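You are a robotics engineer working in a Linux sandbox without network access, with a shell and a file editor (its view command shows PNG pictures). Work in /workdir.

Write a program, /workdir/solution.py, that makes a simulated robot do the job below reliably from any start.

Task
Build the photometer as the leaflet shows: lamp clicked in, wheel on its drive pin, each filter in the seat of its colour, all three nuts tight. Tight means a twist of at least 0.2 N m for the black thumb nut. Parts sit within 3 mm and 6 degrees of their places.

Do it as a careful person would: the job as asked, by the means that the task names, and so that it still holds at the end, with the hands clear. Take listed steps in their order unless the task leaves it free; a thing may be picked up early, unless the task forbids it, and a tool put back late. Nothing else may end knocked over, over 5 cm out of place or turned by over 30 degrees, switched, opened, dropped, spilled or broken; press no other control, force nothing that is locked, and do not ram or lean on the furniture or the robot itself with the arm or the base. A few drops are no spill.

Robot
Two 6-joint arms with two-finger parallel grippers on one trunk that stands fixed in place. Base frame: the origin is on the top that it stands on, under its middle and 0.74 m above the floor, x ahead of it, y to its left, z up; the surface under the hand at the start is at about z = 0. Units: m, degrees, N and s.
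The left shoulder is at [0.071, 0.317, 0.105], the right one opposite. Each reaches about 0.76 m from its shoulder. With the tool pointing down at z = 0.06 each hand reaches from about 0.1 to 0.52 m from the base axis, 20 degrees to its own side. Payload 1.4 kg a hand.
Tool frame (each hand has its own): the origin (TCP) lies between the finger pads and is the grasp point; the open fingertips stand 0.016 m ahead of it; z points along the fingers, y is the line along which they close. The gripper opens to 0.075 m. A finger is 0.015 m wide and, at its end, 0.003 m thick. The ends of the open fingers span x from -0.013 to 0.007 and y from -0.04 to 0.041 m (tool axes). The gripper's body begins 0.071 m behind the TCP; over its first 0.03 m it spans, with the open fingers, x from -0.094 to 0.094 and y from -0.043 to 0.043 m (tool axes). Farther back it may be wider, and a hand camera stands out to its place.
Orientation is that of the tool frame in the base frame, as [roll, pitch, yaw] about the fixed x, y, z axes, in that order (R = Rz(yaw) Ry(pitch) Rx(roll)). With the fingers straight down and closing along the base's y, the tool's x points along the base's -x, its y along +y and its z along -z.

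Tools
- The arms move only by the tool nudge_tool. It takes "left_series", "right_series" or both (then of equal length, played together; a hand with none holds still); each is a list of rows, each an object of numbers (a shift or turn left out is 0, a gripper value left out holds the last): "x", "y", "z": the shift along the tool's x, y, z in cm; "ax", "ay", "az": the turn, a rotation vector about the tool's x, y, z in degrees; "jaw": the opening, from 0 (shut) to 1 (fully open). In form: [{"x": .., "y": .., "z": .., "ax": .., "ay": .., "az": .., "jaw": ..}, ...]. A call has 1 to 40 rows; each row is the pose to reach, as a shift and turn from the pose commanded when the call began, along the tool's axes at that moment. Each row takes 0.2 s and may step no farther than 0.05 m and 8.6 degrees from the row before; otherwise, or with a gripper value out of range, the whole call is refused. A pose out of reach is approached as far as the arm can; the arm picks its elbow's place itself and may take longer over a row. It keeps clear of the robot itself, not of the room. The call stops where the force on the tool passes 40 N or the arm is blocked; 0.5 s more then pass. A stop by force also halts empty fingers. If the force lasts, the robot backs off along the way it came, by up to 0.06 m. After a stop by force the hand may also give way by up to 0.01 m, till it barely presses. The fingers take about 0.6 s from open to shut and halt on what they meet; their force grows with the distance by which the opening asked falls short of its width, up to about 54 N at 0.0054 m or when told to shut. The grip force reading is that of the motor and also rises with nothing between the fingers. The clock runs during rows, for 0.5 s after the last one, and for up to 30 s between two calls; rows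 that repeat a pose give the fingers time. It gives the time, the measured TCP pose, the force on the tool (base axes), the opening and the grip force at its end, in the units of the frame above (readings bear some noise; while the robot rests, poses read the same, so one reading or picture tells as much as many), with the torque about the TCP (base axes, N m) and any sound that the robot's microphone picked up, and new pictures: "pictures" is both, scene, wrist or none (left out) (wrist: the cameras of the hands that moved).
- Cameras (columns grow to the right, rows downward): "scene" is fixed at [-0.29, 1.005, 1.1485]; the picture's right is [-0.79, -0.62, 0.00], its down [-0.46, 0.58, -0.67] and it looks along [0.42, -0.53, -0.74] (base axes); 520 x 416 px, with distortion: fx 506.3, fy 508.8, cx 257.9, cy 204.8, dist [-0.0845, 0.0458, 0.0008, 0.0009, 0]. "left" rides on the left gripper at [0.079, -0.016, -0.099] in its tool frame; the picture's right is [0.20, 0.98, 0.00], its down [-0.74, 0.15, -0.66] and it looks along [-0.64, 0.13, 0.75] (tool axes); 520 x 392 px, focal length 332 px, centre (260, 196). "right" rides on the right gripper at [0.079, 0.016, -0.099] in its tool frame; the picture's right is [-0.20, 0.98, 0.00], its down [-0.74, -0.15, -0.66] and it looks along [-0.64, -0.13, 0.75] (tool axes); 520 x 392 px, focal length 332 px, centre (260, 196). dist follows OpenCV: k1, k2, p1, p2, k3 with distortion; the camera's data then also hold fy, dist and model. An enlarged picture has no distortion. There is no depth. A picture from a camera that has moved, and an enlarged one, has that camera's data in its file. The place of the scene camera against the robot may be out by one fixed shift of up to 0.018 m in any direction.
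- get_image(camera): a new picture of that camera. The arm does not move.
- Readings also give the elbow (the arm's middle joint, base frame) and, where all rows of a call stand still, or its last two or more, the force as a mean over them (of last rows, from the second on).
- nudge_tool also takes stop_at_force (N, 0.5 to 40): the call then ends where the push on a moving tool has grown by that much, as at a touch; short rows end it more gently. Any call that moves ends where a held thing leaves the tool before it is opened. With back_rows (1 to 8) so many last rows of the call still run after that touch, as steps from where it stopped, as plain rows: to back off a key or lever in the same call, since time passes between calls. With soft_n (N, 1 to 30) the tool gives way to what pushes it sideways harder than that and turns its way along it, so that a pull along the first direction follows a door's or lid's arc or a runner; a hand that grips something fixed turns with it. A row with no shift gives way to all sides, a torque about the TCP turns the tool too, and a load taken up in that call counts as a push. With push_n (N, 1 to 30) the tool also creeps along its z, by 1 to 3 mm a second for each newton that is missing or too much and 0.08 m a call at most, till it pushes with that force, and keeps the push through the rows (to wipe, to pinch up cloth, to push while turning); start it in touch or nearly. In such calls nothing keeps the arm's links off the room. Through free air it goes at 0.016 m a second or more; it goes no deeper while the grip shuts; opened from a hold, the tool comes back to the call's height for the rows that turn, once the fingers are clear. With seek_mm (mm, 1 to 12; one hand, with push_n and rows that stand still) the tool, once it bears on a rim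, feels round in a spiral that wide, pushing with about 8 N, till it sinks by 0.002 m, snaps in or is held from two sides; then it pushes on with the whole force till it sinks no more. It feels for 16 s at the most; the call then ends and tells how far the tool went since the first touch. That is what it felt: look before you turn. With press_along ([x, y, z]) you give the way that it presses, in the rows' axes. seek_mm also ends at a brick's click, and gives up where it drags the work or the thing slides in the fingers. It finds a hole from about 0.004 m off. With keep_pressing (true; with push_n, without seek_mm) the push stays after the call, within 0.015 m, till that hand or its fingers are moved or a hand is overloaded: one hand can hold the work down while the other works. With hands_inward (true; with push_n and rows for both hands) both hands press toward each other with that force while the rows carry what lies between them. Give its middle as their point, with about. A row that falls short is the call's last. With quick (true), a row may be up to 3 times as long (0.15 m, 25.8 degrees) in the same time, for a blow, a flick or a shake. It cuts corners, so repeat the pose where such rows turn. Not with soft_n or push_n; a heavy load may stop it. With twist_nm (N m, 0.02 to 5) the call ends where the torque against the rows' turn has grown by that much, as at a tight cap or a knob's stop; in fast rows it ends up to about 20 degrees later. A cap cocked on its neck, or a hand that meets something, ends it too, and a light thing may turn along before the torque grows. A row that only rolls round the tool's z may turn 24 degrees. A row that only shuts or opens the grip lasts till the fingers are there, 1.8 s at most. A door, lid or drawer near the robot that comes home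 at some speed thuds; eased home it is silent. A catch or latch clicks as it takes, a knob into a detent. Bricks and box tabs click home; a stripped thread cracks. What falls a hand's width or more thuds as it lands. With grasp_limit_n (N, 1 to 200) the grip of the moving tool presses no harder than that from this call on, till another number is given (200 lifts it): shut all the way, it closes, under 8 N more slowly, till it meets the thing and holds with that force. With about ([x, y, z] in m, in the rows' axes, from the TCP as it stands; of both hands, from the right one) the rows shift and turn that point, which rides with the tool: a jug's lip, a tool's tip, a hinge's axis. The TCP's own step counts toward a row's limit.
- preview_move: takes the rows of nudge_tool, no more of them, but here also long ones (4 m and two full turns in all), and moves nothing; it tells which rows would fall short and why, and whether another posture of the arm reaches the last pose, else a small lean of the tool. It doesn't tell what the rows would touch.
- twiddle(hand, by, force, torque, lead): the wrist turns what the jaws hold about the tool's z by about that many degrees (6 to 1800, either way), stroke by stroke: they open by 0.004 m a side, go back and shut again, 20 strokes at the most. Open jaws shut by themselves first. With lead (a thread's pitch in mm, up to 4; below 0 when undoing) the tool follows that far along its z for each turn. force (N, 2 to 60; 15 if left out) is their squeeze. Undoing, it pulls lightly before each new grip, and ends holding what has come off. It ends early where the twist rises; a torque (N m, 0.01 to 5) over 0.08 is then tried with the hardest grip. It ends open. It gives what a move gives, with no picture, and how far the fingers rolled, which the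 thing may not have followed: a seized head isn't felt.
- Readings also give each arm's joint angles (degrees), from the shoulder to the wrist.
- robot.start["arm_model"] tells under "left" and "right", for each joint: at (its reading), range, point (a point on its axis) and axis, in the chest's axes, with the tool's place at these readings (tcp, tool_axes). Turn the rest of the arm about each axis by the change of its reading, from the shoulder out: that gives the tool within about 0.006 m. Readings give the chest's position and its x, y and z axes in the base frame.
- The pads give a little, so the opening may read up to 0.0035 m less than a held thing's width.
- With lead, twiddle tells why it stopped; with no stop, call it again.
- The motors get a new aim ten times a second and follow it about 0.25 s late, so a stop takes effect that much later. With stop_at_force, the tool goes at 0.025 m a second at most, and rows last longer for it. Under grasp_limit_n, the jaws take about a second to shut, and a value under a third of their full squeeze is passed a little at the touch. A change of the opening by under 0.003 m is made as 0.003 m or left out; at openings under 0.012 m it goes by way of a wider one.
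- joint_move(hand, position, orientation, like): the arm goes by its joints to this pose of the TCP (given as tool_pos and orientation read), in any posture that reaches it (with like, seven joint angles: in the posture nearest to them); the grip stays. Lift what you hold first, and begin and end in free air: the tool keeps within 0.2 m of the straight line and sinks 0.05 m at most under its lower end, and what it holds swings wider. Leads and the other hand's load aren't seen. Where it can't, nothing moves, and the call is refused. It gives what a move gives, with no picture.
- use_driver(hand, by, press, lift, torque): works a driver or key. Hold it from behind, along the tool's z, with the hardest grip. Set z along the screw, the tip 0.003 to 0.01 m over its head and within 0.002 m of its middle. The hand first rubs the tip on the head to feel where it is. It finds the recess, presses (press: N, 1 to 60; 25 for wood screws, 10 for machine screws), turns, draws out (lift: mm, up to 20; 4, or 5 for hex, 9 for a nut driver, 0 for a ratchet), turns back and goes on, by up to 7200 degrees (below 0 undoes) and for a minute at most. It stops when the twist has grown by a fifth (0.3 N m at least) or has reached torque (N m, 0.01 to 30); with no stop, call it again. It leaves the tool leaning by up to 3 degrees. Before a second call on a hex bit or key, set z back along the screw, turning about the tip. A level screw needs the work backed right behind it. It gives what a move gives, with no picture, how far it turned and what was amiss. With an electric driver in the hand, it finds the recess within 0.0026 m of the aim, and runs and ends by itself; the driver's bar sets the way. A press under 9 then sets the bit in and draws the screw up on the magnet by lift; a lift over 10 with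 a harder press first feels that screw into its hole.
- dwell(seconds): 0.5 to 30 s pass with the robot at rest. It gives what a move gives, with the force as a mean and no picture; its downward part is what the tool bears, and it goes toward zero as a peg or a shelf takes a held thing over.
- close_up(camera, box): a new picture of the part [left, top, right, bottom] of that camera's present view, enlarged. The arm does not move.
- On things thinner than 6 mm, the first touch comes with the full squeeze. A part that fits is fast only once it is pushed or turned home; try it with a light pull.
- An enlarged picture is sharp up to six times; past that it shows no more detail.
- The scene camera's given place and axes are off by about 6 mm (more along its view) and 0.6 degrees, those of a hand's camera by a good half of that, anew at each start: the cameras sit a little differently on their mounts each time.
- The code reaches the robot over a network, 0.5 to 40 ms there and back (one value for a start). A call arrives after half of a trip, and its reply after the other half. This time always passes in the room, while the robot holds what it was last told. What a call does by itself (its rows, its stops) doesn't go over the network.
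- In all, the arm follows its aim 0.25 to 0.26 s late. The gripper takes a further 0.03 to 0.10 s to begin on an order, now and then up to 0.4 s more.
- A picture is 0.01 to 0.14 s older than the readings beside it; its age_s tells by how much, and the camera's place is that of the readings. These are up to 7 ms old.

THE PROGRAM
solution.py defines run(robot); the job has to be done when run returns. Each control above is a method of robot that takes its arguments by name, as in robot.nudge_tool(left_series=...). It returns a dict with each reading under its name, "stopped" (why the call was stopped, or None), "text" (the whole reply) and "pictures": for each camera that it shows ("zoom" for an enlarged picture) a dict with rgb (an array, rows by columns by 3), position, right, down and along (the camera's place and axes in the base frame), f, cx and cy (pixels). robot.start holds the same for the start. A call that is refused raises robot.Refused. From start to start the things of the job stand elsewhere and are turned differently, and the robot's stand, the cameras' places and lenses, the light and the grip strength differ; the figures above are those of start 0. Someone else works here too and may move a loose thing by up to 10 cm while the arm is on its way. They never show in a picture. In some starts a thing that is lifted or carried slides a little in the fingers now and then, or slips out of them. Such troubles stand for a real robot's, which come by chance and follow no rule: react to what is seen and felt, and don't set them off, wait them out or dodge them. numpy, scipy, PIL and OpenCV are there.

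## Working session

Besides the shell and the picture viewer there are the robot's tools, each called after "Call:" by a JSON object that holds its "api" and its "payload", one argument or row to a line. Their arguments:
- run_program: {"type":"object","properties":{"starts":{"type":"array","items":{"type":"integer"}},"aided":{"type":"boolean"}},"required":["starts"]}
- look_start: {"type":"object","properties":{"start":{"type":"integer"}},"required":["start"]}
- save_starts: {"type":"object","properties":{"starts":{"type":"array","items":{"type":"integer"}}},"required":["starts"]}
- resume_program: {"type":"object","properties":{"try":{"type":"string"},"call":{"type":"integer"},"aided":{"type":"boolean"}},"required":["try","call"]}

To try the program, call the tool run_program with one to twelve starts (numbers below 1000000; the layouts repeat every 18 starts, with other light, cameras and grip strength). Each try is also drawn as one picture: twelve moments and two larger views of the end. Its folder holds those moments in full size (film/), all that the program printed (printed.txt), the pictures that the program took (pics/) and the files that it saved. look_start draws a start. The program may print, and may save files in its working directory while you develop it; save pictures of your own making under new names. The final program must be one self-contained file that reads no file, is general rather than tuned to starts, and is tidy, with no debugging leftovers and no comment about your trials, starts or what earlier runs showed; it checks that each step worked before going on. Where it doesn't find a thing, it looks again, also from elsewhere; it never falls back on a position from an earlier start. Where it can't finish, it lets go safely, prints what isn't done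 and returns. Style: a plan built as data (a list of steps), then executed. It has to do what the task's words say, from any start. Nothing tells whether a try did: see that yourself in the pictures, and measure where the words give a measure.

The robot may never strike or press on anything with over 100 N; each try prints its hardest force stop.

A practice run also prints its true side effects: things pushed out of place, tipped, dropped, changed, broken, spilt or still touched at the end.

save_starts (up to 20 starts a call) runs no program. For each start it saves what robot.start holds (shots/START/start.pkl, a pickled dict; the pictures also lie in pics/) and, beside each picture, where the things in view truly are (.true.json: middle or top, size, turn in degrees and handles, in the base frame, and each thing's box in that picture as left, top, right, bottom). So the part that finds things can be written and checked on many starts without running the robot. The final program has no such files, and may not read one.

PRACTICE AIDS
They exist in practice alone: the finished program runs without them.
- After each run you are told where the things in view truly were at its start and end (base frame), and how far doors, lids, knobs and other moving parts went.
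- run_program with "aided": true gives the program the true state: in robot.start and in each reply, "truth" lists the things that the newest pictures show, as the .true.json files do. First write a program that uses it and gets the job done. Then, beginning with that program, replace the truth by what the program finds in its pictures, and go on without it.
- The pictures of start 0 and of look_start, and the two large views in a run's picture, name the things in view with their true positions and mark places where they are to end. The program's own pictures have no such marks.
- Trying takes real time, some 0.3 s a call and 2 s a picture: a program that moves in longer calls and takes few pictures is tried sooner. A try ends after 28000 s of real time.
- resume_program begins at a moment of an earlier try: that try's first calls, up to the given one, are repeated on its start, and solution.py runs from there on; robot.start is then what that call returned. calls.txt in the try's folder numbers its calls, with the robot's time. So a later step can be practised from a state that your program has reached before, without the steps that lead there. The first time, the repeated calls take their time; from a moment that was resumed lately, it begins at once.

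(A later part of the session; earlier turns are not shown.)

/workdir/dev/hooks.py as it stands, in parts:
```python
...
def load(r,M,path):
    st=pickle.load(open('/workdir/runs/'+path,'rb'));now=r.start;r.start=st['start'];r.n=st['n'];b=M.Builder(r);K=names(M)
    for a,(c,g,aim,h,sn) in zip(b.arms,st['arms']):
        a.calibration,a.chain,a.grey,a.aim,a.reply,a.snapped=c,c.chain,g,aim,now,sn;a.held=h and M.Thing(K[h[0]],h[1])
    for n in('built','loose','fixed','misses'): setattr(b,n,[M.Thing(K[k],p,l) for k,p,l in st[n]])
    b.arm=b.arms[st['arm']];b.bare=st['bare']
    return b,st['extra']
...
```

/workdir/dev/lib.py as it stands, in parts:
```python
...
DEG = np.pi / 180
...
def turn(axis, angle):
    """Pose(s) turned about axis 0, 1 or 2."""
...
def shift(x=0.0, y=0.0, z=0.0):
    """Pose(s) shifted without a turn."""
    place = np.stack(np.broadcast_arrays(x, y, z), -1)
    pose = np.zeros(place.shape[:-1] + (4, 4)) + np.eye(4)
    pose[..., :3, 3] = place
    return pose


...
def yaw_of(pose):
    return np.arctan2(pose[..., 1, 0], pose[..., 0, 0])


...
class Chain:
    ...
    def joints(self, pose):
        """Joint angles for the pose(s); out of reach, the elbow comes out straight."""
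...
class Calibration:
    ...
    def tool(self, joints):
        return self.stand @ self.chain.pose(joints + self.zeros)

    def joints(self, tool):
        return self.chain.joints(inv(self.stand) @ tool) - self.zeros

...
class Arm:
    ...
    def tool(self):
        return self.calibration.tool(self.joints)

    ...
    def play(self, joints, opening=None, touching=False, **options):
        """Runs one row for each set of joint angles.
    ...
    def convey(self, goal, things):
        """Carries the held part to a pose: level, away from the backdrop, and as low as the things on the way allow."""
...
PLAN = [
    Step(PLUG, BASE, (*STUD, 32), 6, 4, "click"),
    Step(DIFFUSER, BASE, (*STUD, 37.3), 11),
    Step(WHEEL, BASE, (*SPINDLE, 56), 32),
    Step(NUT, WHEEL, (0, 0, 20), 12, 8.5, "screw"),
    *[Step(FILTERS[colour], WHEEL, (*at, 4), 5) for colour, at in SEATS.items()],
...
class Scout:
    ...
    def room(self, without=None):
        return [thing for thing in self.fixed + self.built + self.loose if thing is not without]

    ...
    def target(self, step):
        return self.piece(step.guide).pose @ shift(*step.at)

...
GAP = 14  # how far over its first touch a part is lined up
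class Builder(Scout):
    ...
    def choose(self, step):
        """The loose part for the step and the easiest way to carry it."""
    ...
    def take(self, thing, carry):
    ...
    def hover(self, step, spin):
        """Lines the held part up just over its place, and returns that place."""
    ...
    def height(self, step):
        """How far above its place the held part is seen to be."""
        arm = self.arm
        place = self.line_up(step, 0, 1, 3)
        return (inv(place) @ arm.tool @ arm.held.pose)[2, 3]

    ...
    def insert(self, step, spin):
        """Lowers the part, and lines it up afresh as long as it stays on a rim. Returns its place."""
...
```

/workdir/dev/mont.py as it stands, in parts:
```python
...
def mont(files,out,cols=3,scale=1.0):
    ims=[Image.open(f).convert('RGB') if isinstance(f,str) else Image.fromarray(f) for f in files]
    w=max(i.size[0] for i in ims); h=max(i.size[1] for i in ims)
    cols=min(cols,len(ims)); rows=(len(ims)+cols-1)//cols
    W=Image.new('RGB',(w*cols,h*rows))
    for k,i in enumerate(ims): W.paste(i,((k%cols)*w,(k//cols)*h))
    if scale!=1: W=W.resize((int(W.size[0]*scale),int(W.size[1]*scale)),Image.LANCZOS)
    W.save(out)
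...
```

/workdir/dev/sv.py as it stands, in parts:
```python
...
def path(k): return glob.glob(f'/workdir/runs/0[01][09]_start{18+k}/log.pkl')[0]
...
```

```bash
cd /workdir/runs; ls; ls 024_start31 | head -30; grep -n "STEP\|!!" 024_start31/log.txt | tail -32; awk '/STEP 14 0/,/STEP 14 1/' 024_start31/log.txt | cut -c1-260 | tail -75
```

```text
002_start1
003_start7
004_start7
005_start7
006_start7
007_start7
008_start7
009_start18
009_start19
009_start20
009_start21
009_start22
009_start23
010_start24
010_start25
010_start26
010_start27
010_start28
010_start29
010_start30
010_start31
010_start32
010_start33
010_start34
010_start35
011_start19
011_start22
011_start26
011_start27
011_start33
012_start19
012_start27
012_start33
013_start18
013_start21
013_start26
014_start18
015_start18
015_start21
015_start22
015_start26
016_start22
017_start22
018_start22
019_start18
019_start21
019_start22
019_start23
019_start24
019_start27
020_start27
021_start27
022_start27
023_start18
024_start22
024_start24
024_start27
024_start31
calls.txt
ck
film
film.png
log.txt
ov
pics
printed.txt
solution.py
763:!! 14 1 Trouble('the base is not seen') see_guide<line_up<height<insert<attempt
765:STEP 14 2 bridge
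793:!! 14 2 Trouble('the base is not seen') see_guide<line_up<hover<insert<attempt
795:STEP 14 3 bridge
865:STEP 15 0 thumb nut
954:STEP 16 0 thumb nut
1030:STEP 17 0 vial
1042:STEP 17 1 vial
1108:STEP 18 0 hood
1131:!! 18 0 Trouble('the bridge is not seen') see_guide<line_up<height<insert<attempt
1133:STEP 18 1 hood
1166:!! 18 1 Trouble('the bridge is not seen') see_guide<line_up<height<insert<attempt
1168:STEP 18 2 hood
1180:!! 18 2 Trouble('the hood is not where it was') lose<look_round<take<attempt
1182:STEP 18 3 hood
1208:!! 18 3 Trouble('the bridge is not seen') see_guide<line_up<height<insert<attempt
1210:STEP 18 4 hood
1221:!! 18 4 Trouble('the hood is not where it was') lose<look_round<take<attempt
1223:STEP 18 5 hood
1249:!! 18 5 Trouble('the bridge is not seen') see_guide<line_up<height<insert<attempt
1251:STEP 18 6 hood
1283:!! 18 6 Trouble('the bridge is not seen') see_guide<line_up<height<insert<attempt
1285:STEP 18 7 hood
1318:!! 18 7 Trouble('the bridge is not seen') see_guide<line_up<height<insert<attempt
1320:STEP 18 8 hood
1350:!! 18 8 Trouble('the bridge is not seen') see_guide<line_up<height<insert<attempt
1352:STEP 18 9 hood
1383:!! 18 9 Trouble('the bridge is not seen') see_guide<line_up<height<insert<attempt
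1385:STEP 18 10 hood
1416:!! 18 10 Trouble('the bridge is not seen') see_guide<line_up<height<insert<attempt
1418:STEP 18 11 hood
1450:!! 18 11 Trouble('the bridge is not seen') see_guide<line_up<height<insert<attempt
STEP 14 0 bridge
#645 891s l run<travel 26 p[496.  188.5  92.4] F[-4.1  1.5 -0.5] T[0.03, -0.03, 0.05] o53.6 
  fit238 measure bridge q0.93 n250 at[493.7 187.4   0.3] d[-5.7 -0.4  2.1 -0.4  0.  -0.9]
  fit239 measure bridge q0.94 n253 at[493.8 187.8   1.1] d[ 0.2  0.4  0.8 -0.2 -0.2 -0.1]
#649 894s l run<move 5 p[485.4 189.1  43.5] F[ 6.7 -3.4 -0.3] T[0.06, 0.04, 0.05] o53.6 
#650 895s l run<move 2 p[490.2 185.7  44.3] F[-2.1  1.  -1.3] T[0.03, 0.02, 0.01] o53.6 
  fit240 measure bridge q0.89 n234 at[494.3 185.5   2.1] d[ 0.5 -2.3  1.  -0.4 -0.3 -0.2]
#652 896s l run<move 4 p[491.  182.6  33.7] F[-6.1  3.8 -0.3] T[-0.02, 0.03, 0.03] o53.6 
#653 897s l run<move 2 p[489.8 183.6  26.6] F[-5.9  1.7 -0.6] T[0.01, 0.04, 0.0] o53.6 
#654 899s l set_fingers<take 1 p[490.3 183.6  26.7] F[-5.6  2.4  0.5] T[0.05, 0.01, 0.0] o35.6 {'grasp_limit_n': 40}
#655 904s l run<convey 24 p[335.5 283.7 139.3] F[ 3.5 -0.3  0.3] T[0.03, 0.01, -0.05] o35.6 
#656 905s l run<move 2 p[336.4 283.4 141. ] F[-0.5 -1.7 -1.4] T[-0.01, 0.07, -0.05] o35.6 
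  fit241 line_up bridge q0.83 n192 at[339.1 287.7 111. ] d[-1.1  0.5 -3.   2.8 -0.3 -1. ]
  fit242 see_guide base q0.99 n225 at[339.8 306.1   0.1] d[-0.3  0.5  0.1  0.4  0.1  0.1]
#659 907s l run<move 2 p[333.7 282.5 137.7] F[ 3.8 -0.4  0.8] T[-0.05, 0.05, -0.05] o35.6 
#660 908s l run<move 2 p[335.6 283.2 138.1] F[ 2.6 -0.6 -0.3] T[-0.06, 0.03, -0.02] o35.6 
  fit243 line_up bridge q0.85 n193 at[340.1 287.5 108.6] d[-0.2  0.   0.2  0.2  0.2 -0.1]
  fit244 see_guide base q0.98 n240 at[340.3 304.9   0. ] d[ 0.2 -0.7  0.   0.6  0.  -0.1]
#663 909s l run<move 2 p[335.  282.8 134.8] F[ 4.7 -0.6  0.9] T[-0.02, 0.05, -0.06] o35.6 
#664 910s l run<move 2 p[334.5 282.8 132.6] F[5.2 0.5 1.1] T[-0.01, 0.0, -0.01] o35.6 
#665 912s l lower<insert 8 p[332.7 284.7 117.6] F[-4.5 -0.2 -0.7] T[0.04, -0.19, 0.04] o35.6 {'stop_at_force': 16} stopped in row 8 (left hand): the force on the tool changed by as much as was asked; the commanded pose now lies on the row's line, as far along 
  fit245 line_up bridge q0.85 n175 at[337.4 288.7  89.2] d[-0.1 -0.6  1.1 -2.3  2.8 -0.7]
  fit246 see_guide base q0.99 n258 at[340.1 305.5  -0.3] d[-0.  -0.1 -0.3  0.2 -0.1 -0. ]
#668 914s l run<move 6 p[338.7 280.8 140.9] F[-4.8  1.7 -3. ] T[-0.06, -0.02, -0.01] o35.6 
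  fit247 line_up bridge q0.84 n176 at[340.7 285.6 112.9] d[-0.7  0.2  0.7  0.6 -0.2 -0.2]
  fit248 see_guide base q0.99 n242 at[339.  304.9  -0.4] d[-1.1 -0.7 -0.4  0.3  0.2 -0.2]
#671 915s l run<move 2 p[333.2 282.4 135.5] F[4.8 0.  0.1] T[-0.03, 0.07, -0.06] o35.6 
#672 916s l run<move 2 p[335.8 282.  136. ] F[-1.2  1.  -2.3] T[-0.05, 0.05, 0.01] o35.6 
  fit249 line_up bridge q0.86 n176 at[337.9 287.3 108.2] d[-0.2  0.1  0.2  0.2  0.  -0.1]
  fit250 see_guide base q0.99 n254 at[340.4 304.5   0.1] d[ 0.3 -1.1  0.1  0.5  0.1 -0.3]
#675 917s l run<move 2 p[335.5 281.3 134.5] F[4.1 0.2 4.7] T[-0.03, 0.27, 0.04] o35.6 
#676 918s l run<move 2 p[334.5 281.6 132.3] F[ 3.6 -0.6  6.6] T[0.02, 0.39, 0.01] o35.6 
#677 919s l run<move 2 p[334.7 281.4 131.5] F[ 0.4 -0.2  6.7] T[-0.02, 0.38, 0.06] o35.6 
#678 920s l run<move 2 p[335.5 282.2 130.2] F[-0.2 -0.9  3.4] T[0.03, 0.33, 0.06] o35.6 
#679 921s l lower<insert 7 p[335.7 281.9 127.1] F[-5.1  1.   0.7] T[0.0, -0.18, -0.04] o35.6 {'stop_at_force': 16} stopped in row 4 (left hand): the force on the tool changed by as much as was asked; the commanded pose now lies on the row's line, as far along 
  fit251 line_up bridge q0.84 n195 at[338.6 287.8  98.1] d[ 0.3  0.6 -1.3  3.4 -3.3  0.7]
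  fit252 see_guide base q0.99 n246 at[339.8 305.7  -0.3] d[-0.3  0.1 -0.3  0.3  0.   0.1]
#682 922s l run<move 4 p[335.9 283.4 140.2] F[-0.5 -0.7 -2.9] T[0.0, -0.05, 0.0] o35.6 
  fit253 line_up bridge q0.79 n195 at[340.4 287.8 111.3] d[ 0.1 -0.  -0.1 -0.1 -0.1  0. ]
  fit254 see_guide base q0.98 n234 at[340.3 305.4   0. ] d[ 0.1 -0.2  0.   0.8 -0.   0.1]
#685 924s l run<move 2 p[331.5 283.7 138.6] F[ 4.6 -1.   0.9] T[0.01, 0.02, 0.01] o35.6 
#686 925s l run<move 2 p[334.5 283.7 137. ] F[ 0.7 -0.1 -0.3] T[0.06, 0.04, 0.04] o35.6 
  fit255 line_up bridge q0.82 n195 at[339.3 287.8 108.3] d[-0.1  0.1  0.1  0.1 -0.  -0. ]
  fit256 see_guide base q0.99 n216 at[340.2 305.   -0.6] d[ 0.1 -0.6 -0.6  0.8 -0.   0.2]
#689 926s l run<move 2 p[335.1 282.9 132.6] F[ 3.7 -0.5  1.9] T[0.0, 0.05, 0.06] o35.6 
#690 927s l run<move 2 p[335.5 282.1 131.1] F[3.  0.  1.6] T[0.02, 0.03, -0.07] o35.6 
#691 928s l run<move 2 p[334.2 282.5 131. ] F[4.4 0.1 1.3] T[0.01, 0.06, -0.07] o35.6 
#692 930s l lower<insert 8 p[332.6 283.8 117. ] F[-4.   1.7 -0.2] T[0.05, -0.2, -0.03] o35.6 {'stop_at_force': 16} stopped in row 8 (left hand): the force on the tool changed by as much as was asked; the commanded pose now lies on the row's line, as far along 
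  fit257 line_up bridge q0.87 n176 at[337.7 287.8  89.3] d[-0.2 -0.5  1.  -2.4  2.2 -0.8]
  fit258 see_guide base q0.99 n246 at[340.5 305.   -0.3] d[ 0.3 -0.6 -0.3  0.3 -0.1 -0.1]
#695 932s l run<move 6 p[337.4 280.9 141.2] F[-4.4  1.7 -1.9] T[-0.09, 0.02, -0.05] o35.6 
  fit259 line_up bridge q0.86 n176 at[340.3 285.4 113.4] d[-0.2  0.1  0.1  0.1 -0.1 -0.1]
  fit260 see_guide base q0.99 n234 at[339.8 304.7  -0.1] d[-0.3 -0.9 -0.1  0.5  0.2 -0.2]
#698 933s l run<move 2 p[334.2 281.4 135.3] F[ 5.7 -0.1  0.3] T[0.01, 0.06, -0.02] o35.6 
#699 934s l run<move 2 p[336.  281.8 135.6] F[ 4.1 -0.8  1.4] T[-0.04, 0.07, -0.05] o35.6 
  fit261 line_up bridge q0.84 n176 at[339.  286.8 107.9] d[-0.1  0.   0.1  0.1 -0.1 -0. ]
  fit262 see_guide base q0.98 n246 at[340.3 304.5  -0. ] d[ 0.2 -1.1 -0.   0.6  0.1 -0.2]
#702 935s l run<move 2 p[336.1 281.3 132.9] F[ 3.3 -1.5  1.6] T[-0.07, 0.08, -0.03] o35.6 
#703 936s l run<move 2 p[332.8 282.2 132.1] F[ 2.9 -0.6  5.5] T[-0.03, 0.26, -0.02] o35.6 
#704 937s l run<move 2 p[333.  282.5 131.8] F[ 1.4 -0.3  6. ] T[0.01, 0.39, 0.02] o35.6 
#705 938s l run<move 2 p[336.2 282.6 129.3] F[-4.9  1.  -1.9] T[-0.02, -0.03, -0.04] o35.6 
#706 939s l lower<insert 7 p[335.1 283.3 120.2] F[-4.7  1.1  0.6] T[-0.05, -0.22, -0.01] o35.6 {'stop_at_force': 16} stopped in row 6 (left hand): the force on the tool changed by as much as was asked; the commanded pose now lies on the row's line, as far alon
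  fit263 line_up bridge q0.87 n176 at[338.4 288.   92.7] d[ 0.  -0.5  0.2 -0.3  1.1  0.3]
  fit264 see_guide base q0.98 n244 at[340.2 304.9  -0.3] d[ 0.1 -0.7 -0.3  0.3  0.2 -0.1]
!! 14 0 Trouble('the bridge does not go in') insert<attempt
== checkpoint 14_1 call 708 t=939 wall=1381
STEP 14 1 bridge
```

```bash
cd /workdir; cat dev/mont.py dev/refit.py dev/t18.py
```

```text
import sys
from PIL import Image
def mont(files,out,cols=3,scale=1.0):
    ims=[Image.open(f).convert('RGB') if isinstance(f,str) else Image.fromarray(f) for f in files]
    w=max(i.size[0] for i in ims); h=max(i.size[1] for i in ims)
    cols=min(cols,len(ims)); rows=(len(ims)+cols-1)//cols
    W=Image.new('RGB',(w*cols,h*rows))
    for k,i in enumerate(ims): W.paste(i,((k%cols)*w,(k//cols)*h))
    if scale!=1: W=W.resize((int(W.size[0]*scale),int(W.size[1]*scale)),Image.LANCZOS)
    W.save(out)
if __name__=='__main__': mont(sys.argv[3:],sys.argv[1],int(sys.argv[2]))
import sys;sys.path.insert(0,'/workdir/dev')
import lib as M,pickle,cv2,numpy as np,hooks
from lib import *
K=hooks.names(M)
def load(run,k):
    name,guess,spread,pics,others,margin=pickle.load(open(f'/workdir/runs/{run}/ov/{k}.pkl','rb'));P=[]
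    for eye,tool,blocks,grey,d in pics:
        h=Shape();h.blocks=blocks;P.append(Picture(dict(d,rgb=cv2.imdecode(d['rgb'],1)),eye,(h,tool),grey))
    return name,guess,spread,P,[(K[n].shape,p) for n,p in others if n],margin
def draw(p,shape,pose,others=(),margin=1,scale=1):
    im=cv2.resize(p.data['rgb'],None,fx=scale,fy=scale,interpolation=cv2.INTER_CUBIC)
    for x,y in (Outline(p,shape,pose,others,margin).pixels+.5)*scale-.5: cv2.circle(im,(int(round(x)),int(round(y))),1,(255,0,255),-1)
    return im
def refit(run,k,shape=None):
    name,guess,spread,P,others,margin=load(run,k);shape=shape or K[name].shape
    F=fit(shape,guess,spread,P,others,margin);d=twist_of(inv(guess)@F.pose);d[:3]=F.pose[:3,3]-guess[:3,3];d[3:]/=DEG
    print(run,k,name,f'q{F.quality:.2f} n{F.count}',F.pose[:3,3],d);return F,[draw(p,shape,F.pose,others,margin) for p in P]
import sys
from t10 import *
class R: pass
def fake_play(self,joints,opening=None,touching=False,**o):
    T=self.chain.pose(np.array(joints));self.path=self.calibration.tool(np.array(joints));self.lim=joint_room(np.array(joints)).min()/DEG;T=T[-1]
    self.reply=dict(self.reply,**{self.side+'_tool_pos':T[:3,3]/1000,self.side+'_orientation':Rotation.from_matrix(T[:3,:3]).as_euler('xyz',degrees=True)},stopped=None)
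    if opening is not None: self.reply[self.side+'_opening']=np.ravel(opening)[-1]/1000
    return True
Arm.play=fake_play
for k in map(int,sys.argv[1:]):
    st,S,base,things=scene(k);r=R();r.start=st;b=Builder(r);t=time.time()
    for h in('left','right'):
        P=[s['pic'] for s in S if s['h']==h];g=table_grey(P)
        for p in P:p.grey=g
    loose=[Thing(kk,levelled(T)) for kk,T in things];pl=[l for l in loose if l.kind is PLUG][0];sp=[l for l in loose if l.kind is SPACER];df=[l for l in loose if l.kind is DIFFUSER][0]
    u=min(((s.place-df.place) for s in sp),key=norm)
    b.loose=[l for l in loose if l.kind is not NUT]+[Thing(NUT,shift(*(pl.place+u*i))) for i in(1,2,3)]
    b.built=[Thing(BASE,base)];b.bare=bare_table([s['pic'] for s in S]);bd=backdrop(b.bare,b.loose);b.fixed+=bd;line=f'{k:2} wall{len(bd)}:{min([x.place[0]-45 for x in bd]):.0f}'
    for a in b.arms: a.play([a.posture(*PARKED)])
    for step in PLAN:
      line+=f' {step.kind.name[:3]}'
      try:
        for tr in range(3):
            th,c=b.choose(step);b.take_turn(c.arm);a=c.arm;line+=f":{a.side[0]}{np.arcsin(c.grip[2,0])/-DEG:.0f}"
            a.travel(a.raised(th.pose@c.grip,60),b.room(),step.kind.grip[0]+16)
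            a.play([a.calibration.joints(th.pose@c.grip)],step.kind.grip[0]-1.5);a.held=Thing(step.kind,inv(c.grip));b.loose.remove(th)
            if c.spin is None:
                p=b.resting_place(step);a.convey(shift(z=12)@p,b.room());line+=f'@{p[0,3]:.0f},{p[1,3]:.0f}';a.held=None;b.loose.append(Thing(step.kind,levelled(p)));a.play([a.raised(a.tool,50)])
            else:
                T=b.target(step)@turn(2,c.spin);a.convey(shift(z=step.travel+GAP)@T,b.room());P=a.path@a.held.pose
                line+=f'z{np.median(P[:,2,3]):.0f}'+(f'L{lean_of(P).max()/DEG:.0f}' if lean_of(P).max()>5*DEG else '');a.held=None;b.built.append(Thing(step.kind,T));a.play([a.raised(T@c.grip,step.kind.height-step.kind.grip[1]+8)],40);break
      except (Trouble,Stuck) as e:
        line+=f'!!{e}';b.arm.held=None;b.built.append(Thing(step.kind,b.target(step)));b.arm.play([b.arm.posture(*PARKED)])
    print(line,f'{time.time()-t:.0f}s',flush=True)
```

```bash
cd /workdir; o=runs/024_start31/ov; python3 -c "
import sys;sys.path.insert(0,'dev')
from mont import mont
from PIL import Image
import numpy as np
o='$o'
a=lambda k:np.array(Image.open(f'{o}/{k}.jpg'))
mont([a(243),a(244)[:,:520],a(245),a(246)[:,:520],a(251),a(252)[:,:520]],'v/a.png',2)"
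```

```text
(no output)
```

View /workdir/v/a.png

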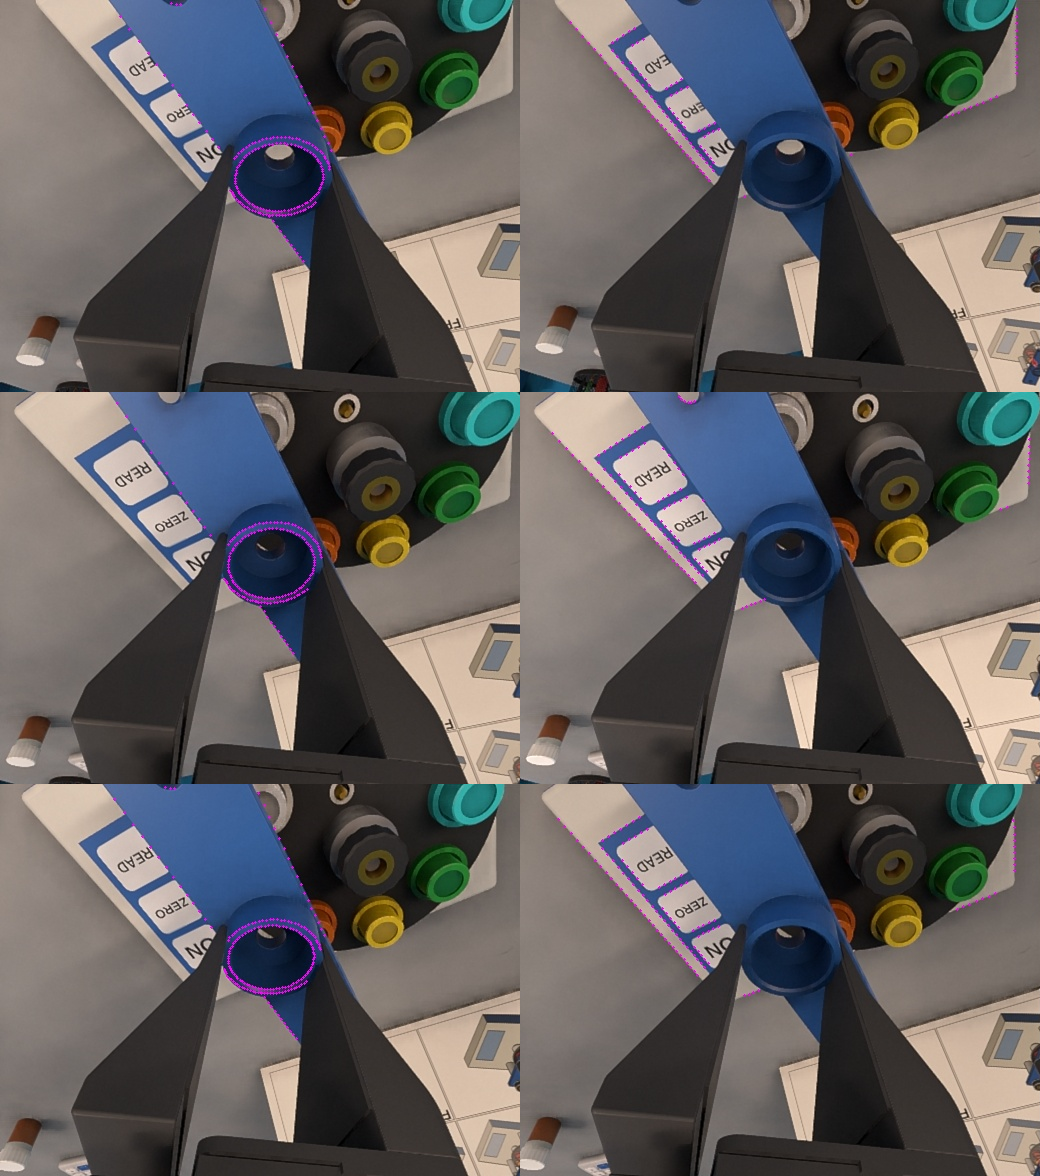

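```bash
cd /workdir; grep -n "checkpoint 14_0" runs/024_start{22,27,31}/log.txt; for s in 22 27; do awk '/STEP 14 0/,/STEP 15 0/' runs/024_start$s/log.txt | grep -A2 "lower<\|!!" | cut -c1-150 | grep -v "^--"; done
cat > solution.py <<'E'
import sys;sys.path.insert(0,'/workdir/dev')
import lib as M,hooks
from lib import *
def run(robot):
    r=hooks.Dev(robot,M);b,_=hooks.load(r,M,'024_start31/ck/14_0.pkl');step=PLAN[14]
    thing,carry=b.choose(step);b.take(thing,carry);arm=b.arm;spin=carry.spin
    arm.convey(shift(z=step.travel+GAP)@b.target(step)@turn(2,spin),b.room())
    def tr(tag):
        o=r.get_image(camera='left')
        for t in o.get('truth') or []:
            if 'bridge' in t['name']: r.say('   TRUE',tag,{k:v for k,v in t.items() if k not in('box','name')},'model',(arm.tool@arm.held.pose)[:3,3])
    tr('start')
    for k in range(2):
        place=b.hover(step,spin);tr('hover');r.say('place',place[:3,3],yaw_of(place)/DEG)
        goal=place@inv(arm.held.pose)
        for z in range(21,-14,-2):
            arm.play([arm.calibration.joints(shift(z=z)@goal)],touching=True);tr(z)
            if arm.push>25: break
        b.height(step)
E
```

```text
runs/024_start22/log.txt:596:== checkpoint 14_0 call 595 t=820 wall=1228
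runs/024_start27/log.txt:616:== checkpoint 14_0 call 610 t=879 wall=1342
runs/024_start31/log.txt:648:== checkpoint 14_0 call 644 t=884 wall=1280
#618 849s r lower<insert 8 p[335.1 -18.2 132.5] F[-4.5 -4.5 -2.3] T[0.05, -0.06, 0.0] o36.0 {'stop_at_force': 16} stopped in row 6 (right hand): the f
  fit230 line_up bridge q0.86 n274 at[329.  -21.1  99.7] d[-0.3  0.3  0.2 -0.9  0.9  0. ]
  fit231 see_guide base q0.95 n24 at[329.1  -1.7  -0.7] d[-2.2  0.2 -0.7 -0.1  0.2  0.2]
!! 14 0 Trouble('the base is not seen') see_guide<line_up<height<insert<attempt
== checkpoint 14_1 call 620 t=849 wall=1268
STEP 14 1 bridge
#623 871s r lower<set_down 3 p[ 213.7 -516.5   31.8] F[-0.7  1.8 12.4] T[0.2, 0.43, -0.05] o36.0 {'stop_at_force': 16}
#624 872s r let_go<set_down 1 p[ 213.3 -517.    32.2] F[0.  2.1 7.4] T[0.11, 0.28, 0.0] o36.0 
#625 874s r set_fingers<let_go 1 p[ 213.7 -516.9   32.8] F[0.9 0.  1.1] T[-0.01, -0.01, 0.0] o44.9 
#654 916s r lower<insert 8 p[332.  -16.  113.5] F[ 3.2 -1.2 11.2] T[-0.11, 0.24, 0.02] o36.0 {'stop_at_force': 16}
  fit239 line_up bridge q0.76 n245 at[328.1 -20.9  84.5] d[-0.  -0.1 -0.   0.   0.1 -0.1]
  fit240 see_guide base q0.92 n186 at[329.4  -2.6  -1.9] d[-1.9 -0.6 -1.9  0.3 -0.2  0.3]
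#668 926s r lower<insert 8 p[333.8 -14.9 108.6] F[-0.1 -0.2  4. ] T[-0.06, -0.17, -0.01] o36.0 {'stop_at_force': 16}
  fit245 line_up bridge q0.76 n243 at[329.8 -20.2  79.6] d[ 0.  -0.1 -0.1 -0.   0.  -0.1]
  fit246 see_guide base q0.93 n198 at[329.7  -2.5  -1. ] d[-1.7 -0.5 -1.   0.3  0.   0.1]
#633 908s r lower<insert 8 p[ 339.6 -126.7  109.2] F[ 3.8  0.8 15. ] T[0.06, 0.59, -0.02] o36.1 {'stop_at_force': 16}
  fit230 line_up bridge q0.75 n246 at[ 339.5 -107.8   84.7] d[-0.1 -0.1  0.1 -0.3 -0.1 -0. ]
  fit231 see_guide base q0.96 n158 at[340.  -89.5  -1.4] d[-0.8  0.5 -1.4 -0.   0.  -0. ]
#647 918s r lower<insert 8 p[ 340.7 -127.4  104.9] F[1.6 1.3 4.6] T[-0.03, 0.22, 0.02] o36.1 {'stop_at_force': 16}
  fit236 line_up bridge q0.75 n247 at[ 340.8 -108.5   80.2] d[ 0.3  0.3  0.2  1.2  1.3 -0.2]
  fit237 see_guide base q0.95 n170 at[340.4 -90.   -0.8] d[-0.4  0.1 -0.8 -0.1  0.2 -0.3]
```

Call:
{"api": "resume_program", "payload": {
  "try": "024_start31",
  "call": 644,
  "aided": true
}}

```text
start 31: the program ran to its end; ended at 936 s after 89 calls; force stops 0; side effects: ph bridge is still touched; picture: runs/025_start31/film.png
truly, at the start (base frame, m): white lamp diffuser middle [0.206, 0.059, 0.011], turned -66.0 degrees; filter wheel middle [0.475, 0.738, 0.01], turned 97.0 degrees; red colour filter middle [0.323, 0.569, 0.012], turned -86.0 degrees; orange colour filter middle [0.268, 0.616, 0.012], turned -86.0 degrees; yellow colour filter middle [0.317, 0.669, 0.012], turned -86.0 degrees; green colour filter middle [0.274, 0.516, 0.012], turned -86.0 degrees; teal colour filter middle [0.265, 0.666, 0.012], turned -86.0 degrees; blue colour filter middle [0.326, 0.519, 0.012], turned -86.0 degrees; purple colour filter middle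 [0.271, 0.566, 0.012], turned -86.0 degrees; white colour filter middle [0.32, 0.619, 0.012], turned -86.0 degrees; spacer tube middle [0.227, 0.013, 0.028], turned -66.0 degrees; spacer tube middle [0.247, -0.032, 0.028], turned -66.0 degrees; blue vial bridge middle [0.49, 0.183, 0.012], turned -177.0 degrees; brown standard vial middle [0.516, -0.139, 0.027], turned 115.0 degrees; black sensor hood middle [0.124, 0.456, 0.031], turned 146.0 degrees; brass lamp plug middle [0.138, 0.083, 0.012], turned -66.0 degrees
truly, at the end (base frame, m): filter wheel middle [0.335, 0.33, 0.066], turned -92.0 degrees; red colour filter middle [0.333, 0.283, 0.068], turned 72.0 degrees; orange colour filter middle [0.367, 0.296, 0.068], turned -118.0 degrees; yellow colour filter middle [0.382, 0.329, 0.068], turned -98.0 degrees; green colour filter middle [0.369, 0.363, 0.068], turned -98.0 degrees; teal colour filter middle [0.336, 0.378, 0.068], turned -116.0 degrees; blue colour filter middle [0.302, 0.365, 0.068], turned -88.0 degrees; purple colour filter middle [0.287, 0.331, 0.068], turned -60.0 degrees; white colour filter middle [0.3, 0.298, 0.068], turned -98.0 degrees; spacer tube middle [0.269, 0.283, 0.056], turned -36.0 degrees; spacer tube middle [0.402, 0.282, 0.056], turned -32.0 degrees; blue vial bridge middle [0.333, 0.284, 0.102], turned -89.0 degrees; brown standard vial middle [0.516, -0.139, 0.027], turned 115.0 degrees; black sensor hood middle [0.124, 0.456, 0.031], turned 146.0 degrees; black thumb nut middle [0.335, 0.33, 0.084], turned 23.0 degrees; black thumb nut middle [0.179, -0.008, 0.012], turned -66.0 degrees
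```

```bash
cd /workdir; sed -n '/convey/,$p' runs/025_start31/log.txt | cut -c1-220 | sed "s/'size'.*'turn/'turn/" | head -110; ls shots/*/ | head -3; python3 -c "
import json,glob
f=sorted(glob.glob('shots/*/pics/*scene*.true.json')+glob.glob('shots/*/*scene*.true.json'))[0];print(f);d=json.load(open(f));print(d if isinstance(d,dict) and 0 else str(d)[:700])"
```

```text
#655 904s l run<convey 26 p[337.3 283.2 139.3] F[ 4.8 -0.4  1.5] T[-0.03, 0.05, -0.04] o35.6 
   TRUE start {'centre': [0.336, 0.283, 0.125], 'size': [0.038, 0.16, 0.024], 'yaw': -90.0, 'tilt': 1, 'foot_top_z': [0.112, 0.137]} model [340.5 287.4 113.4]
#657 905s l run<move 2 p[337.1 283.1 139.7] F[ 3.2 -1.1  1.3] T[0.01, 0.03, -0.05] o35.6 
  fit4 line_up bridge q0.85 n190 at[338.4 288.2 111.9] d[-2.   0.9 -1.9  3.4 -0.4 -1.5]
  fit5 see_guide base q0.98 n230 at[339.4 305.8   0.1] d[-0.7  0.2  0.1  0.4  0.1  0.1]
#660 906s l run<move 2 p[335.  281.8 135.8] F[ 4.5 -0.3  1.3] T[-0.06, 0.06, 0.0] o35.6 
  fit6 line_up bridge q0.83 n190 at[338.1 286.5 108.3] d[-0.1 -0.   0.   0.2  0.  -0.1]
  fit7 see_guide base q0.99 n226 at[340.5 304.9  -0.1] d[ 0.4 -0.7 -0.1  0.7  0.1  0.1]
#663 908s l run<move 2 p[335.5 282.2 132.7] F[ 3.9 -0.7  1.4] T[-0.03, 0.05, -0.08] o35.6 
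#664 909s l run<move 2 p[336.1 281.9 130.9] F[-3.   0.7  0.8] T[-0.03, 0.18, -0.06] o35.6 
   TRUE hover {'centre': [0.335, 0.282, 0.117], 'size': [0.038, 0.16, 0.024], 'yaw': -88.0, 'tilt': 5, 'foot_top_z': [0.099, 0.136]} model [339.7 286.8 103.5]
place [339.6 286.7  79.8] 90.20058764929449
#666 909s l run<<module> 1 p[335.6 282.3 130.5] F[ 3.4 -0.7  7.2] T[-0.04, 0.36, 0.0] o35.6 
   TRUE 21 {'centre': [0.335, 0.282, 0.117], 'size': [0.038, 0.16, 0.024], 'yaw': -88.0, 'tilt': 4, 'foot_top_z': [0.099, 0.135]} model [339.1 287.2 103.1]
#668 910s l run<<module> 1 p[334.9 282.6 128.5] F[-1.   0.8  1.5] T[-0.01, 0.06, -0.01] o35.6 
   TRUE 19 {'centre': [0.334, 0.283, 0.115], 'size': [0.038, 0.16, 0.024], 'yaw': -88.0, 'tilt': 4, 'foot_top_z': [0.097, 0.132]} model [338.3 287.6 101.1]
#670 911s l run<<module> 1 p[335.4 283.1 125.8] F[0.3 0.8 1.2] T[-0.04, 0.08, -0.04] o35.6 
   TRUE 17 {'centre': [0.335, 0.283, 0.112], 'size': [0.038, 0.16, 0.024], 'yaw': -88.0, 'tilt': 4, 'foot_top_z': [0.094, 0.13]} model [338.9 288.1  98.4]
#672 912s l run<<module> 1 p[335.6 283.4 123.4] F[ 1.2 -0.3  1.4] T[-0.02, 0.03, -0.01] o35.6 
   TRUE 15 {'centre': [0.335, 0.283, 0.11], 'size': [0.038, 0.16, 0.024], 'yaw': -88.0, 'tilt': 4, 'foot_top_z': [0.092, 0.128]} model [339.1 288.5  96. ]
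#674 912s l run<<module> 1 p[335.5 283.3 121.6] F[ 2.8 -0.2  1.1] T[0.02, 0.09, -0.05] o35.6 
   TRUE 13 {'centre': [0.335, 0.283, 0.108], 'size': [0.038, 0.16, 0.024], 'yaw': -88.0, 'tilt': 4, 'foot_top_z': [0.09, 0.126]} model [339.  288.3  94.2]
#676 913s l run<<module> 1 p[335.4 283.2 120.8] F[ 1.9 -1.1  7.5] T[-0.05, -0.37, -0.09] o35.6 
   TRUE 11 {'centre': [0.335, 0.283, 0.107], 'size': [0.038, 0.16, 0.024], 'yaw': -88.0, 'tilt': 4, 'foot_top_z': [0.089, 0.125]} model [339.  288.2  93.4]
#678 914s l run<<module> 1 p[335.1 283.5 118.8] F[ 1.9 -0.3  7.2] T[-0.04, -0.39, -0.09] o35.6 
   TRUE 9 {'centre': [0.335, 0.284, 0.105], 'size': [0.038, 0.16, 0.024], 'yaw': -88.0, 'tilt': 6, 'foot_top_z': [0.085, 0.126]} model [338.7 288.6  91.4]
#680 914s l run<<module> 1 p[334.6 283.3 117.3] F[1.  0.2 9.9] T[-0.07, -0.38, -0.06] o35.6 
   TRUE 7 {'centre': [0.334, 0.284, 0.104], 'size': [0.038, 0.16, 0.024], 'yaw': -88.0, 'tilt': 7, 'foot_top_z': [0.082, 0.126]} model [338.2 288.4  89.9]
#682 915s l run<<module> 1 p[334.3 283.3 116.1] F[ 1.  -0.4 10.5] T[-0.07, -0.44, -0.05] o35.6 
   TRUE 5 {'centre': [0.334, 0.284, 0.103], 'size': [0.038, 0.16, 0.024], 'yaw': -89.0, 'tilt': 8, 'foot_top_z': [0.08, 0.126]} model [337.9 288.4  88.7]
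#684 916s l run<<module> 1 p[333.9 283.4 115.6] F[ 2.5 -0.9 14.6] T[-0.03, 0.07, -0.1] o35.6 
   TRUE 3 {'centre': [0.334, 0.284, 0.103], 'size': [0.038, 0.16, 0.024], 'yaw': -89.0, 'tilt': 8, 'foot_top_z': [0.079, 0.126]} model [337.5 288.5  88.2]
#686 917s l run<<module> 1 p[333.8 283.6 115.1] F[ 3.4 -0.4 20.6] T[-0.06, 0.33, -0.03] o35.6 
   TRUE 1 {'centre': [0.334, 0.284, 0.103], 'size': [0.038, 0.16, 0.024], 'yaw': -89.0, 'tilt': 8, 'foot_top_z': [0.079, 0.126]} model [337.4 288.7  87.7]
#688 917s l run<<module> 1 p[333.1 283.8 114.3] F[ 2.8 -1.8 22.6] T[-0.11, 0.28, 0.01] o35.6 
   TRUE -1 {'centre': [0.333, 0.284, 0.102], 'size': [0.038, 0.16, 0.024], 'yaw': -89.0, 'tilt': 8, 'foot_top_z': [0.079, 0.126]} model [336.9 288.9  86.9]
#690 918s l run<<module> 1 p[331.9 284.  112.9] F[ 2.  -2.1 25.4] T[-0.07, 0.17, -0.04] o35.6 
   TRUE -3 {'centre': [0.333, 0.284, 0.102], 'size': [0.038, 0.16, 0.024], 'yaw': -89.0, 'tilt': 8, 'foot_top_z': [0.079, 0.126]} model [335.6 289.2  85.5]
  fit8 line_up bridge q0.87 n178 at[335.5 288.6  86.3] d[-0.1 -0.5  0.8 -2.   2.5 -0.8]
  fit9 see_guide base q0.99 n252 at[337.5 305.3  -3.3] d[-2.6 -0.3 -3.3 -0.2 -0.  -0. ]
#694 920s l run<move 6 p[338.3 281.2 132.8] F[-4.8  2.5 -1.7] T[0.0, 0.1, -0.1] o35.6 
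  fit10 line_up bridge q0.87 n179 at[340.2 286.2 106.3] d[ 0.1 -0.3  0.3 -1.   1.2 -0.1]
  fit11 see_guide base q0.98 n254 at[340.3 304.2  -0.5] d[ 0.2 -1.4 -0.5  0.5  0.  -0.2]
#697 921s l run<move 2 p[340.5 278.6 133.8] F[-4.3  2.1 -3.1] T[-0.03, 0.03, -0.04] o35.6 
#698 922s l run<move 2 p[339.9 280.2 133.3] F[-4.6  1.6 -2.3] T[-0.04, 0.01, 0.0] o35.6 
  fit12 line_up bridge q0.87 n179 at[341.7 285.9 106.9] d[-0.1  0.1  0.1  0.2 -0.  -0.1]
  fit13 see_guide base q0.99 n248 at[339.7 304.9  -0.5] d[-0.4 -0.7 -0.5  0.5  0.1 -0.2]
#701 923s l run<move 2 p[336.1 282.2 131.1] F[ 4.6 -0.4  1.4] T[-0.03, 0.05, -0.04] o35.6 
#702 924s l run<move 2 p[336.1 281.9 128.8] F[ 5.2 -0.6  0. ] T[0.02, 0.05, -0.02] o35.6 
#703 925s l run<move 2 p[336.  282.5 128.8] F[ 3.9 -1.2  1.4] T[0.08, 0.07, -0.03] o35.6 
#704 926s l run<move 2 p[336.2 281.2 129.4] F[-4.5  2.7 -3.1] T[0.02, -0.02, -0.03] o35.6 
   TRUE hover {'centre': [0.335, 0.283, 0.116], 'size': [0.038, 0.16, 0.024], 'yaw': -88.0, 'tilt': 6, 'foot_top_z': [0.095, 0.136]} model [338.  287.1 103. ]
place [339.  286.7  79.4] 89.98061108460631
#706 927s l run<<module> 1 p[336.2 281.7 129.1] F[-3.9  0.7 -1.3] T[0.07, 0.02, 0.0] o35.6 
   TRUE 21 {'centre': [0.335, 0.283, 0.115], 'size': [0.038, 0.16, 0.024], 'yaw': -88.0, 'tilt': 6, 'foot_top_z': [0.095, 0.136]} model [338.  287.6 102.7]
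#708 928s l run<<module> 1 p[336.1 281.7 127.2] F[-0.7  0.7  1.9] T[0.05, 0.09, 0.0] o35.6 
   TRUE 19 {'centre': [0.335, 0.283, 0.114], 'size': [0.038, 0.16, 0.024], 'yaw': -88.0, 'tilt': 6, 'foot_top_z': [0.094, 0.134]} model [337.9 287.6 100.8]
#710 928s l run<<module> 1 p[336.3 281.9 125.5] F[-0.6  0.7  1.6] T[0.13, 0.1, 0.0] o35.6 
   TRUE 17 {'centre': [0.335, 0.283, 0.112], 'size': [0.038, 0.16, 0.024], 'yaw': -88.0, 'tilt': 6, 'foot_top_z': [0.092, 0.132]} model [338.1 287.8  99.1]
#712 929s l run<<module> 1 p[336.4 281.5 123.9] F[-0.5  0.6  2.2] T[0.05, 0.08, -0.01] o35.6 
   TRUE 15 {'centre': [0.335, 0.283, 0.11], 'size': [0.038, 0.16, 0.024], 'yaw': -88.0, 'tilt': 6, 'foot_top_z': [0.09, 0.13]} model [338.2 287.4  97.5]
#714 930s l run<<module> 1 p[336.1 281.7 122. ] F[-0.9  0.4  0.7] T[0.07, 0.08, -0.03] o35.6 
   TRUE 13 {'centre': [0.335, 0.283, 0.109], 'size': [0.038, 0.16, 0.024], 'yaw': -88.0, 'tilt': 6, 'foot_top_z': [0.089, 0.129]} model [337.9 287.6  95.6]
#716 930s l run<<module> 1 p[336.  281.5 119.3] F[-0.9  1.5  1.6] T[0.06, 0.1, -0.01] o35.6 
   TRUE 11 {'centre': [0.335, 0.283, 0.106], 'size': [0.038, 0.16, 0.024], 'yaw': -88.0, 'tilt': 6, 'foot_top_z': [0.086, 0.126]} model [337.8 287.3  92.9]
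#718 931s l run<<module> 1 p[335.9 281.6 118.7] F[ 2.1 -0.8  8.9] T[-0.02, -0.36, -0.08] o35.6 
   TRUE 9 {'centre': [0.335, 0.283, 0.105], 'size': [0.038, 0.16, 0.024], 'yaw': -88.0, 'tilt': 6, 'foot_top_z': [0.085, 0.126]} model [337.7 287.4  92.3]
#720 932s l run<<module> 1 p[336.  281.9 118.1] F[ 4.7 -1.9 15.8] T[-0.06, 0.27, 0.03] o35.6 
   TRUE 7 {'centre': [0.335, 0.283, 0.105], 'size': [0.038, 0.16, 0.024], 'yaw': -88.0, 'tilt': 6, 'foot_top_z': [0.085, 0.126]} model [337.8 287.8  91.7]
#722 933s l run<<module> 1 p[335.1 282.7 116.2] F[-0.7  0.4  9.3] T[-0.06, -0.38, -0.05] o35.6 
   TRUE 5 {'centre': [0.334, 0.284, 0.103], 'size': [0.038, 0.16, 0.024], 'yaw': -88.0, 'tilt': 8, 'foot_top_z': [0.081, 0.126]} model [336.8 288.7  89.8]
#724 933s l run<<module> 1 p[334.5 282.7 115. ] F[ 2.7 -1.7 15.7] T[-0.09, 0.02, -0.03] o35.6 
   TRUE 3 {'centre': [0.334, 0.284, 0.103], 'size': [0.038, 0.16, 0.024], 'yaw': -89.0, 'tilt': 8, 'foot_top_z': [0.079, 0.126]} model [336.2 288.7  88.5]
#726 934s l run<<module> 1 p[334.3 282.9 114.7] F[ 1.7 -1.1 18.9] T[-0.09, 0.03, -0.01] o35.6 
   TRUE 1 {'centre': [0.334, 0.284, 0.103], 'size': [0.038, 0.16, 0.024], 'yaw': -89.0, 'tilt': 8, 'foot_top_z': [0.079, 0.126]} model [336.  288.9  88.2]
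#728 935s l run<<module> 1 p[333.5 283.1 114. ] F[ 3.7 -2.  24.1] T[-0.09, 0.38, 0.08] o35.6 
   TRUE -1 {'centre': [0.333, 0.284, 0.102], 'size': [0.038, 0.16, 0.024], 'yaw': -89.0, 'tilt': 8, 'foot_top_z': [0.079, 0.126]} model [335.2 289.2  87.5]
#730 936s l run<<module> 1 p[332.6 283.6 112.9] F[ 4.2 -2.5 25.7] T[-0.14, 0.35, 0.01] o35.6 
   TRUE -3 {'centre': [0.333, 0.284, 0.102], 'size': [0.038, 0.16, 0.024], 'yaw': -89.0, 'tilt': 8, 'foot_top_z': [0.079, 0.126]} model [334.2 289.7  86.4]
  fit14 line_up bridge q0.90 n179 at[334.6 289.   86.9] d[ 0.4 -0.7  0.4 -1.7  2.  -0.1]
  fit15 see_guide base q0.98 n292 at[337.8 305.1  -3.4] d[-2.3 -0.5 -3.4 -0.2 -0.1 -0. ]
shots/0/:
pics
start.pkl
shots/0/pics/000_scene.true.json
{'time_s': 0.0, 'things': [{'name': 'white lamp diffuser', 'centre': [0.372, -0.059, 0.011], 'size': [0.026, 0.026, 0.014], 'yaw': -126.0, 'tilt': 0, 'foot_top_z': [0.004, 0.019], 'box': [292, 159, 301, 168]}, {'name': 'filter wheel', 'centre': [0.441, 0.468, 0.01], 'size': [0.132, 0.132, 0.02], 'yaw': -36.0, 'tilt': 0, 'foot_top_z': [0.0, 0.02], 'box': [150, 246, 194, 268]}, {'name': 'red colour filter', 'centre': [0.238, 0.467, 0.012], 'size': [0.02, 0.02, 0.016], 'yaw': -74.0, 'tilt': 0, 'foot_top_z': [0.004, 0.02], 'box': [221, 286, 229, 294]}, {'name': 'orange colour filter', 'centre': [0.174, 0.5, 0.012], 'size': [0.02, 0.02, 0.016], 'yaw': -74.0, 'tilt': 0, 'foot_top_z': [0.004, 0.02]
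```

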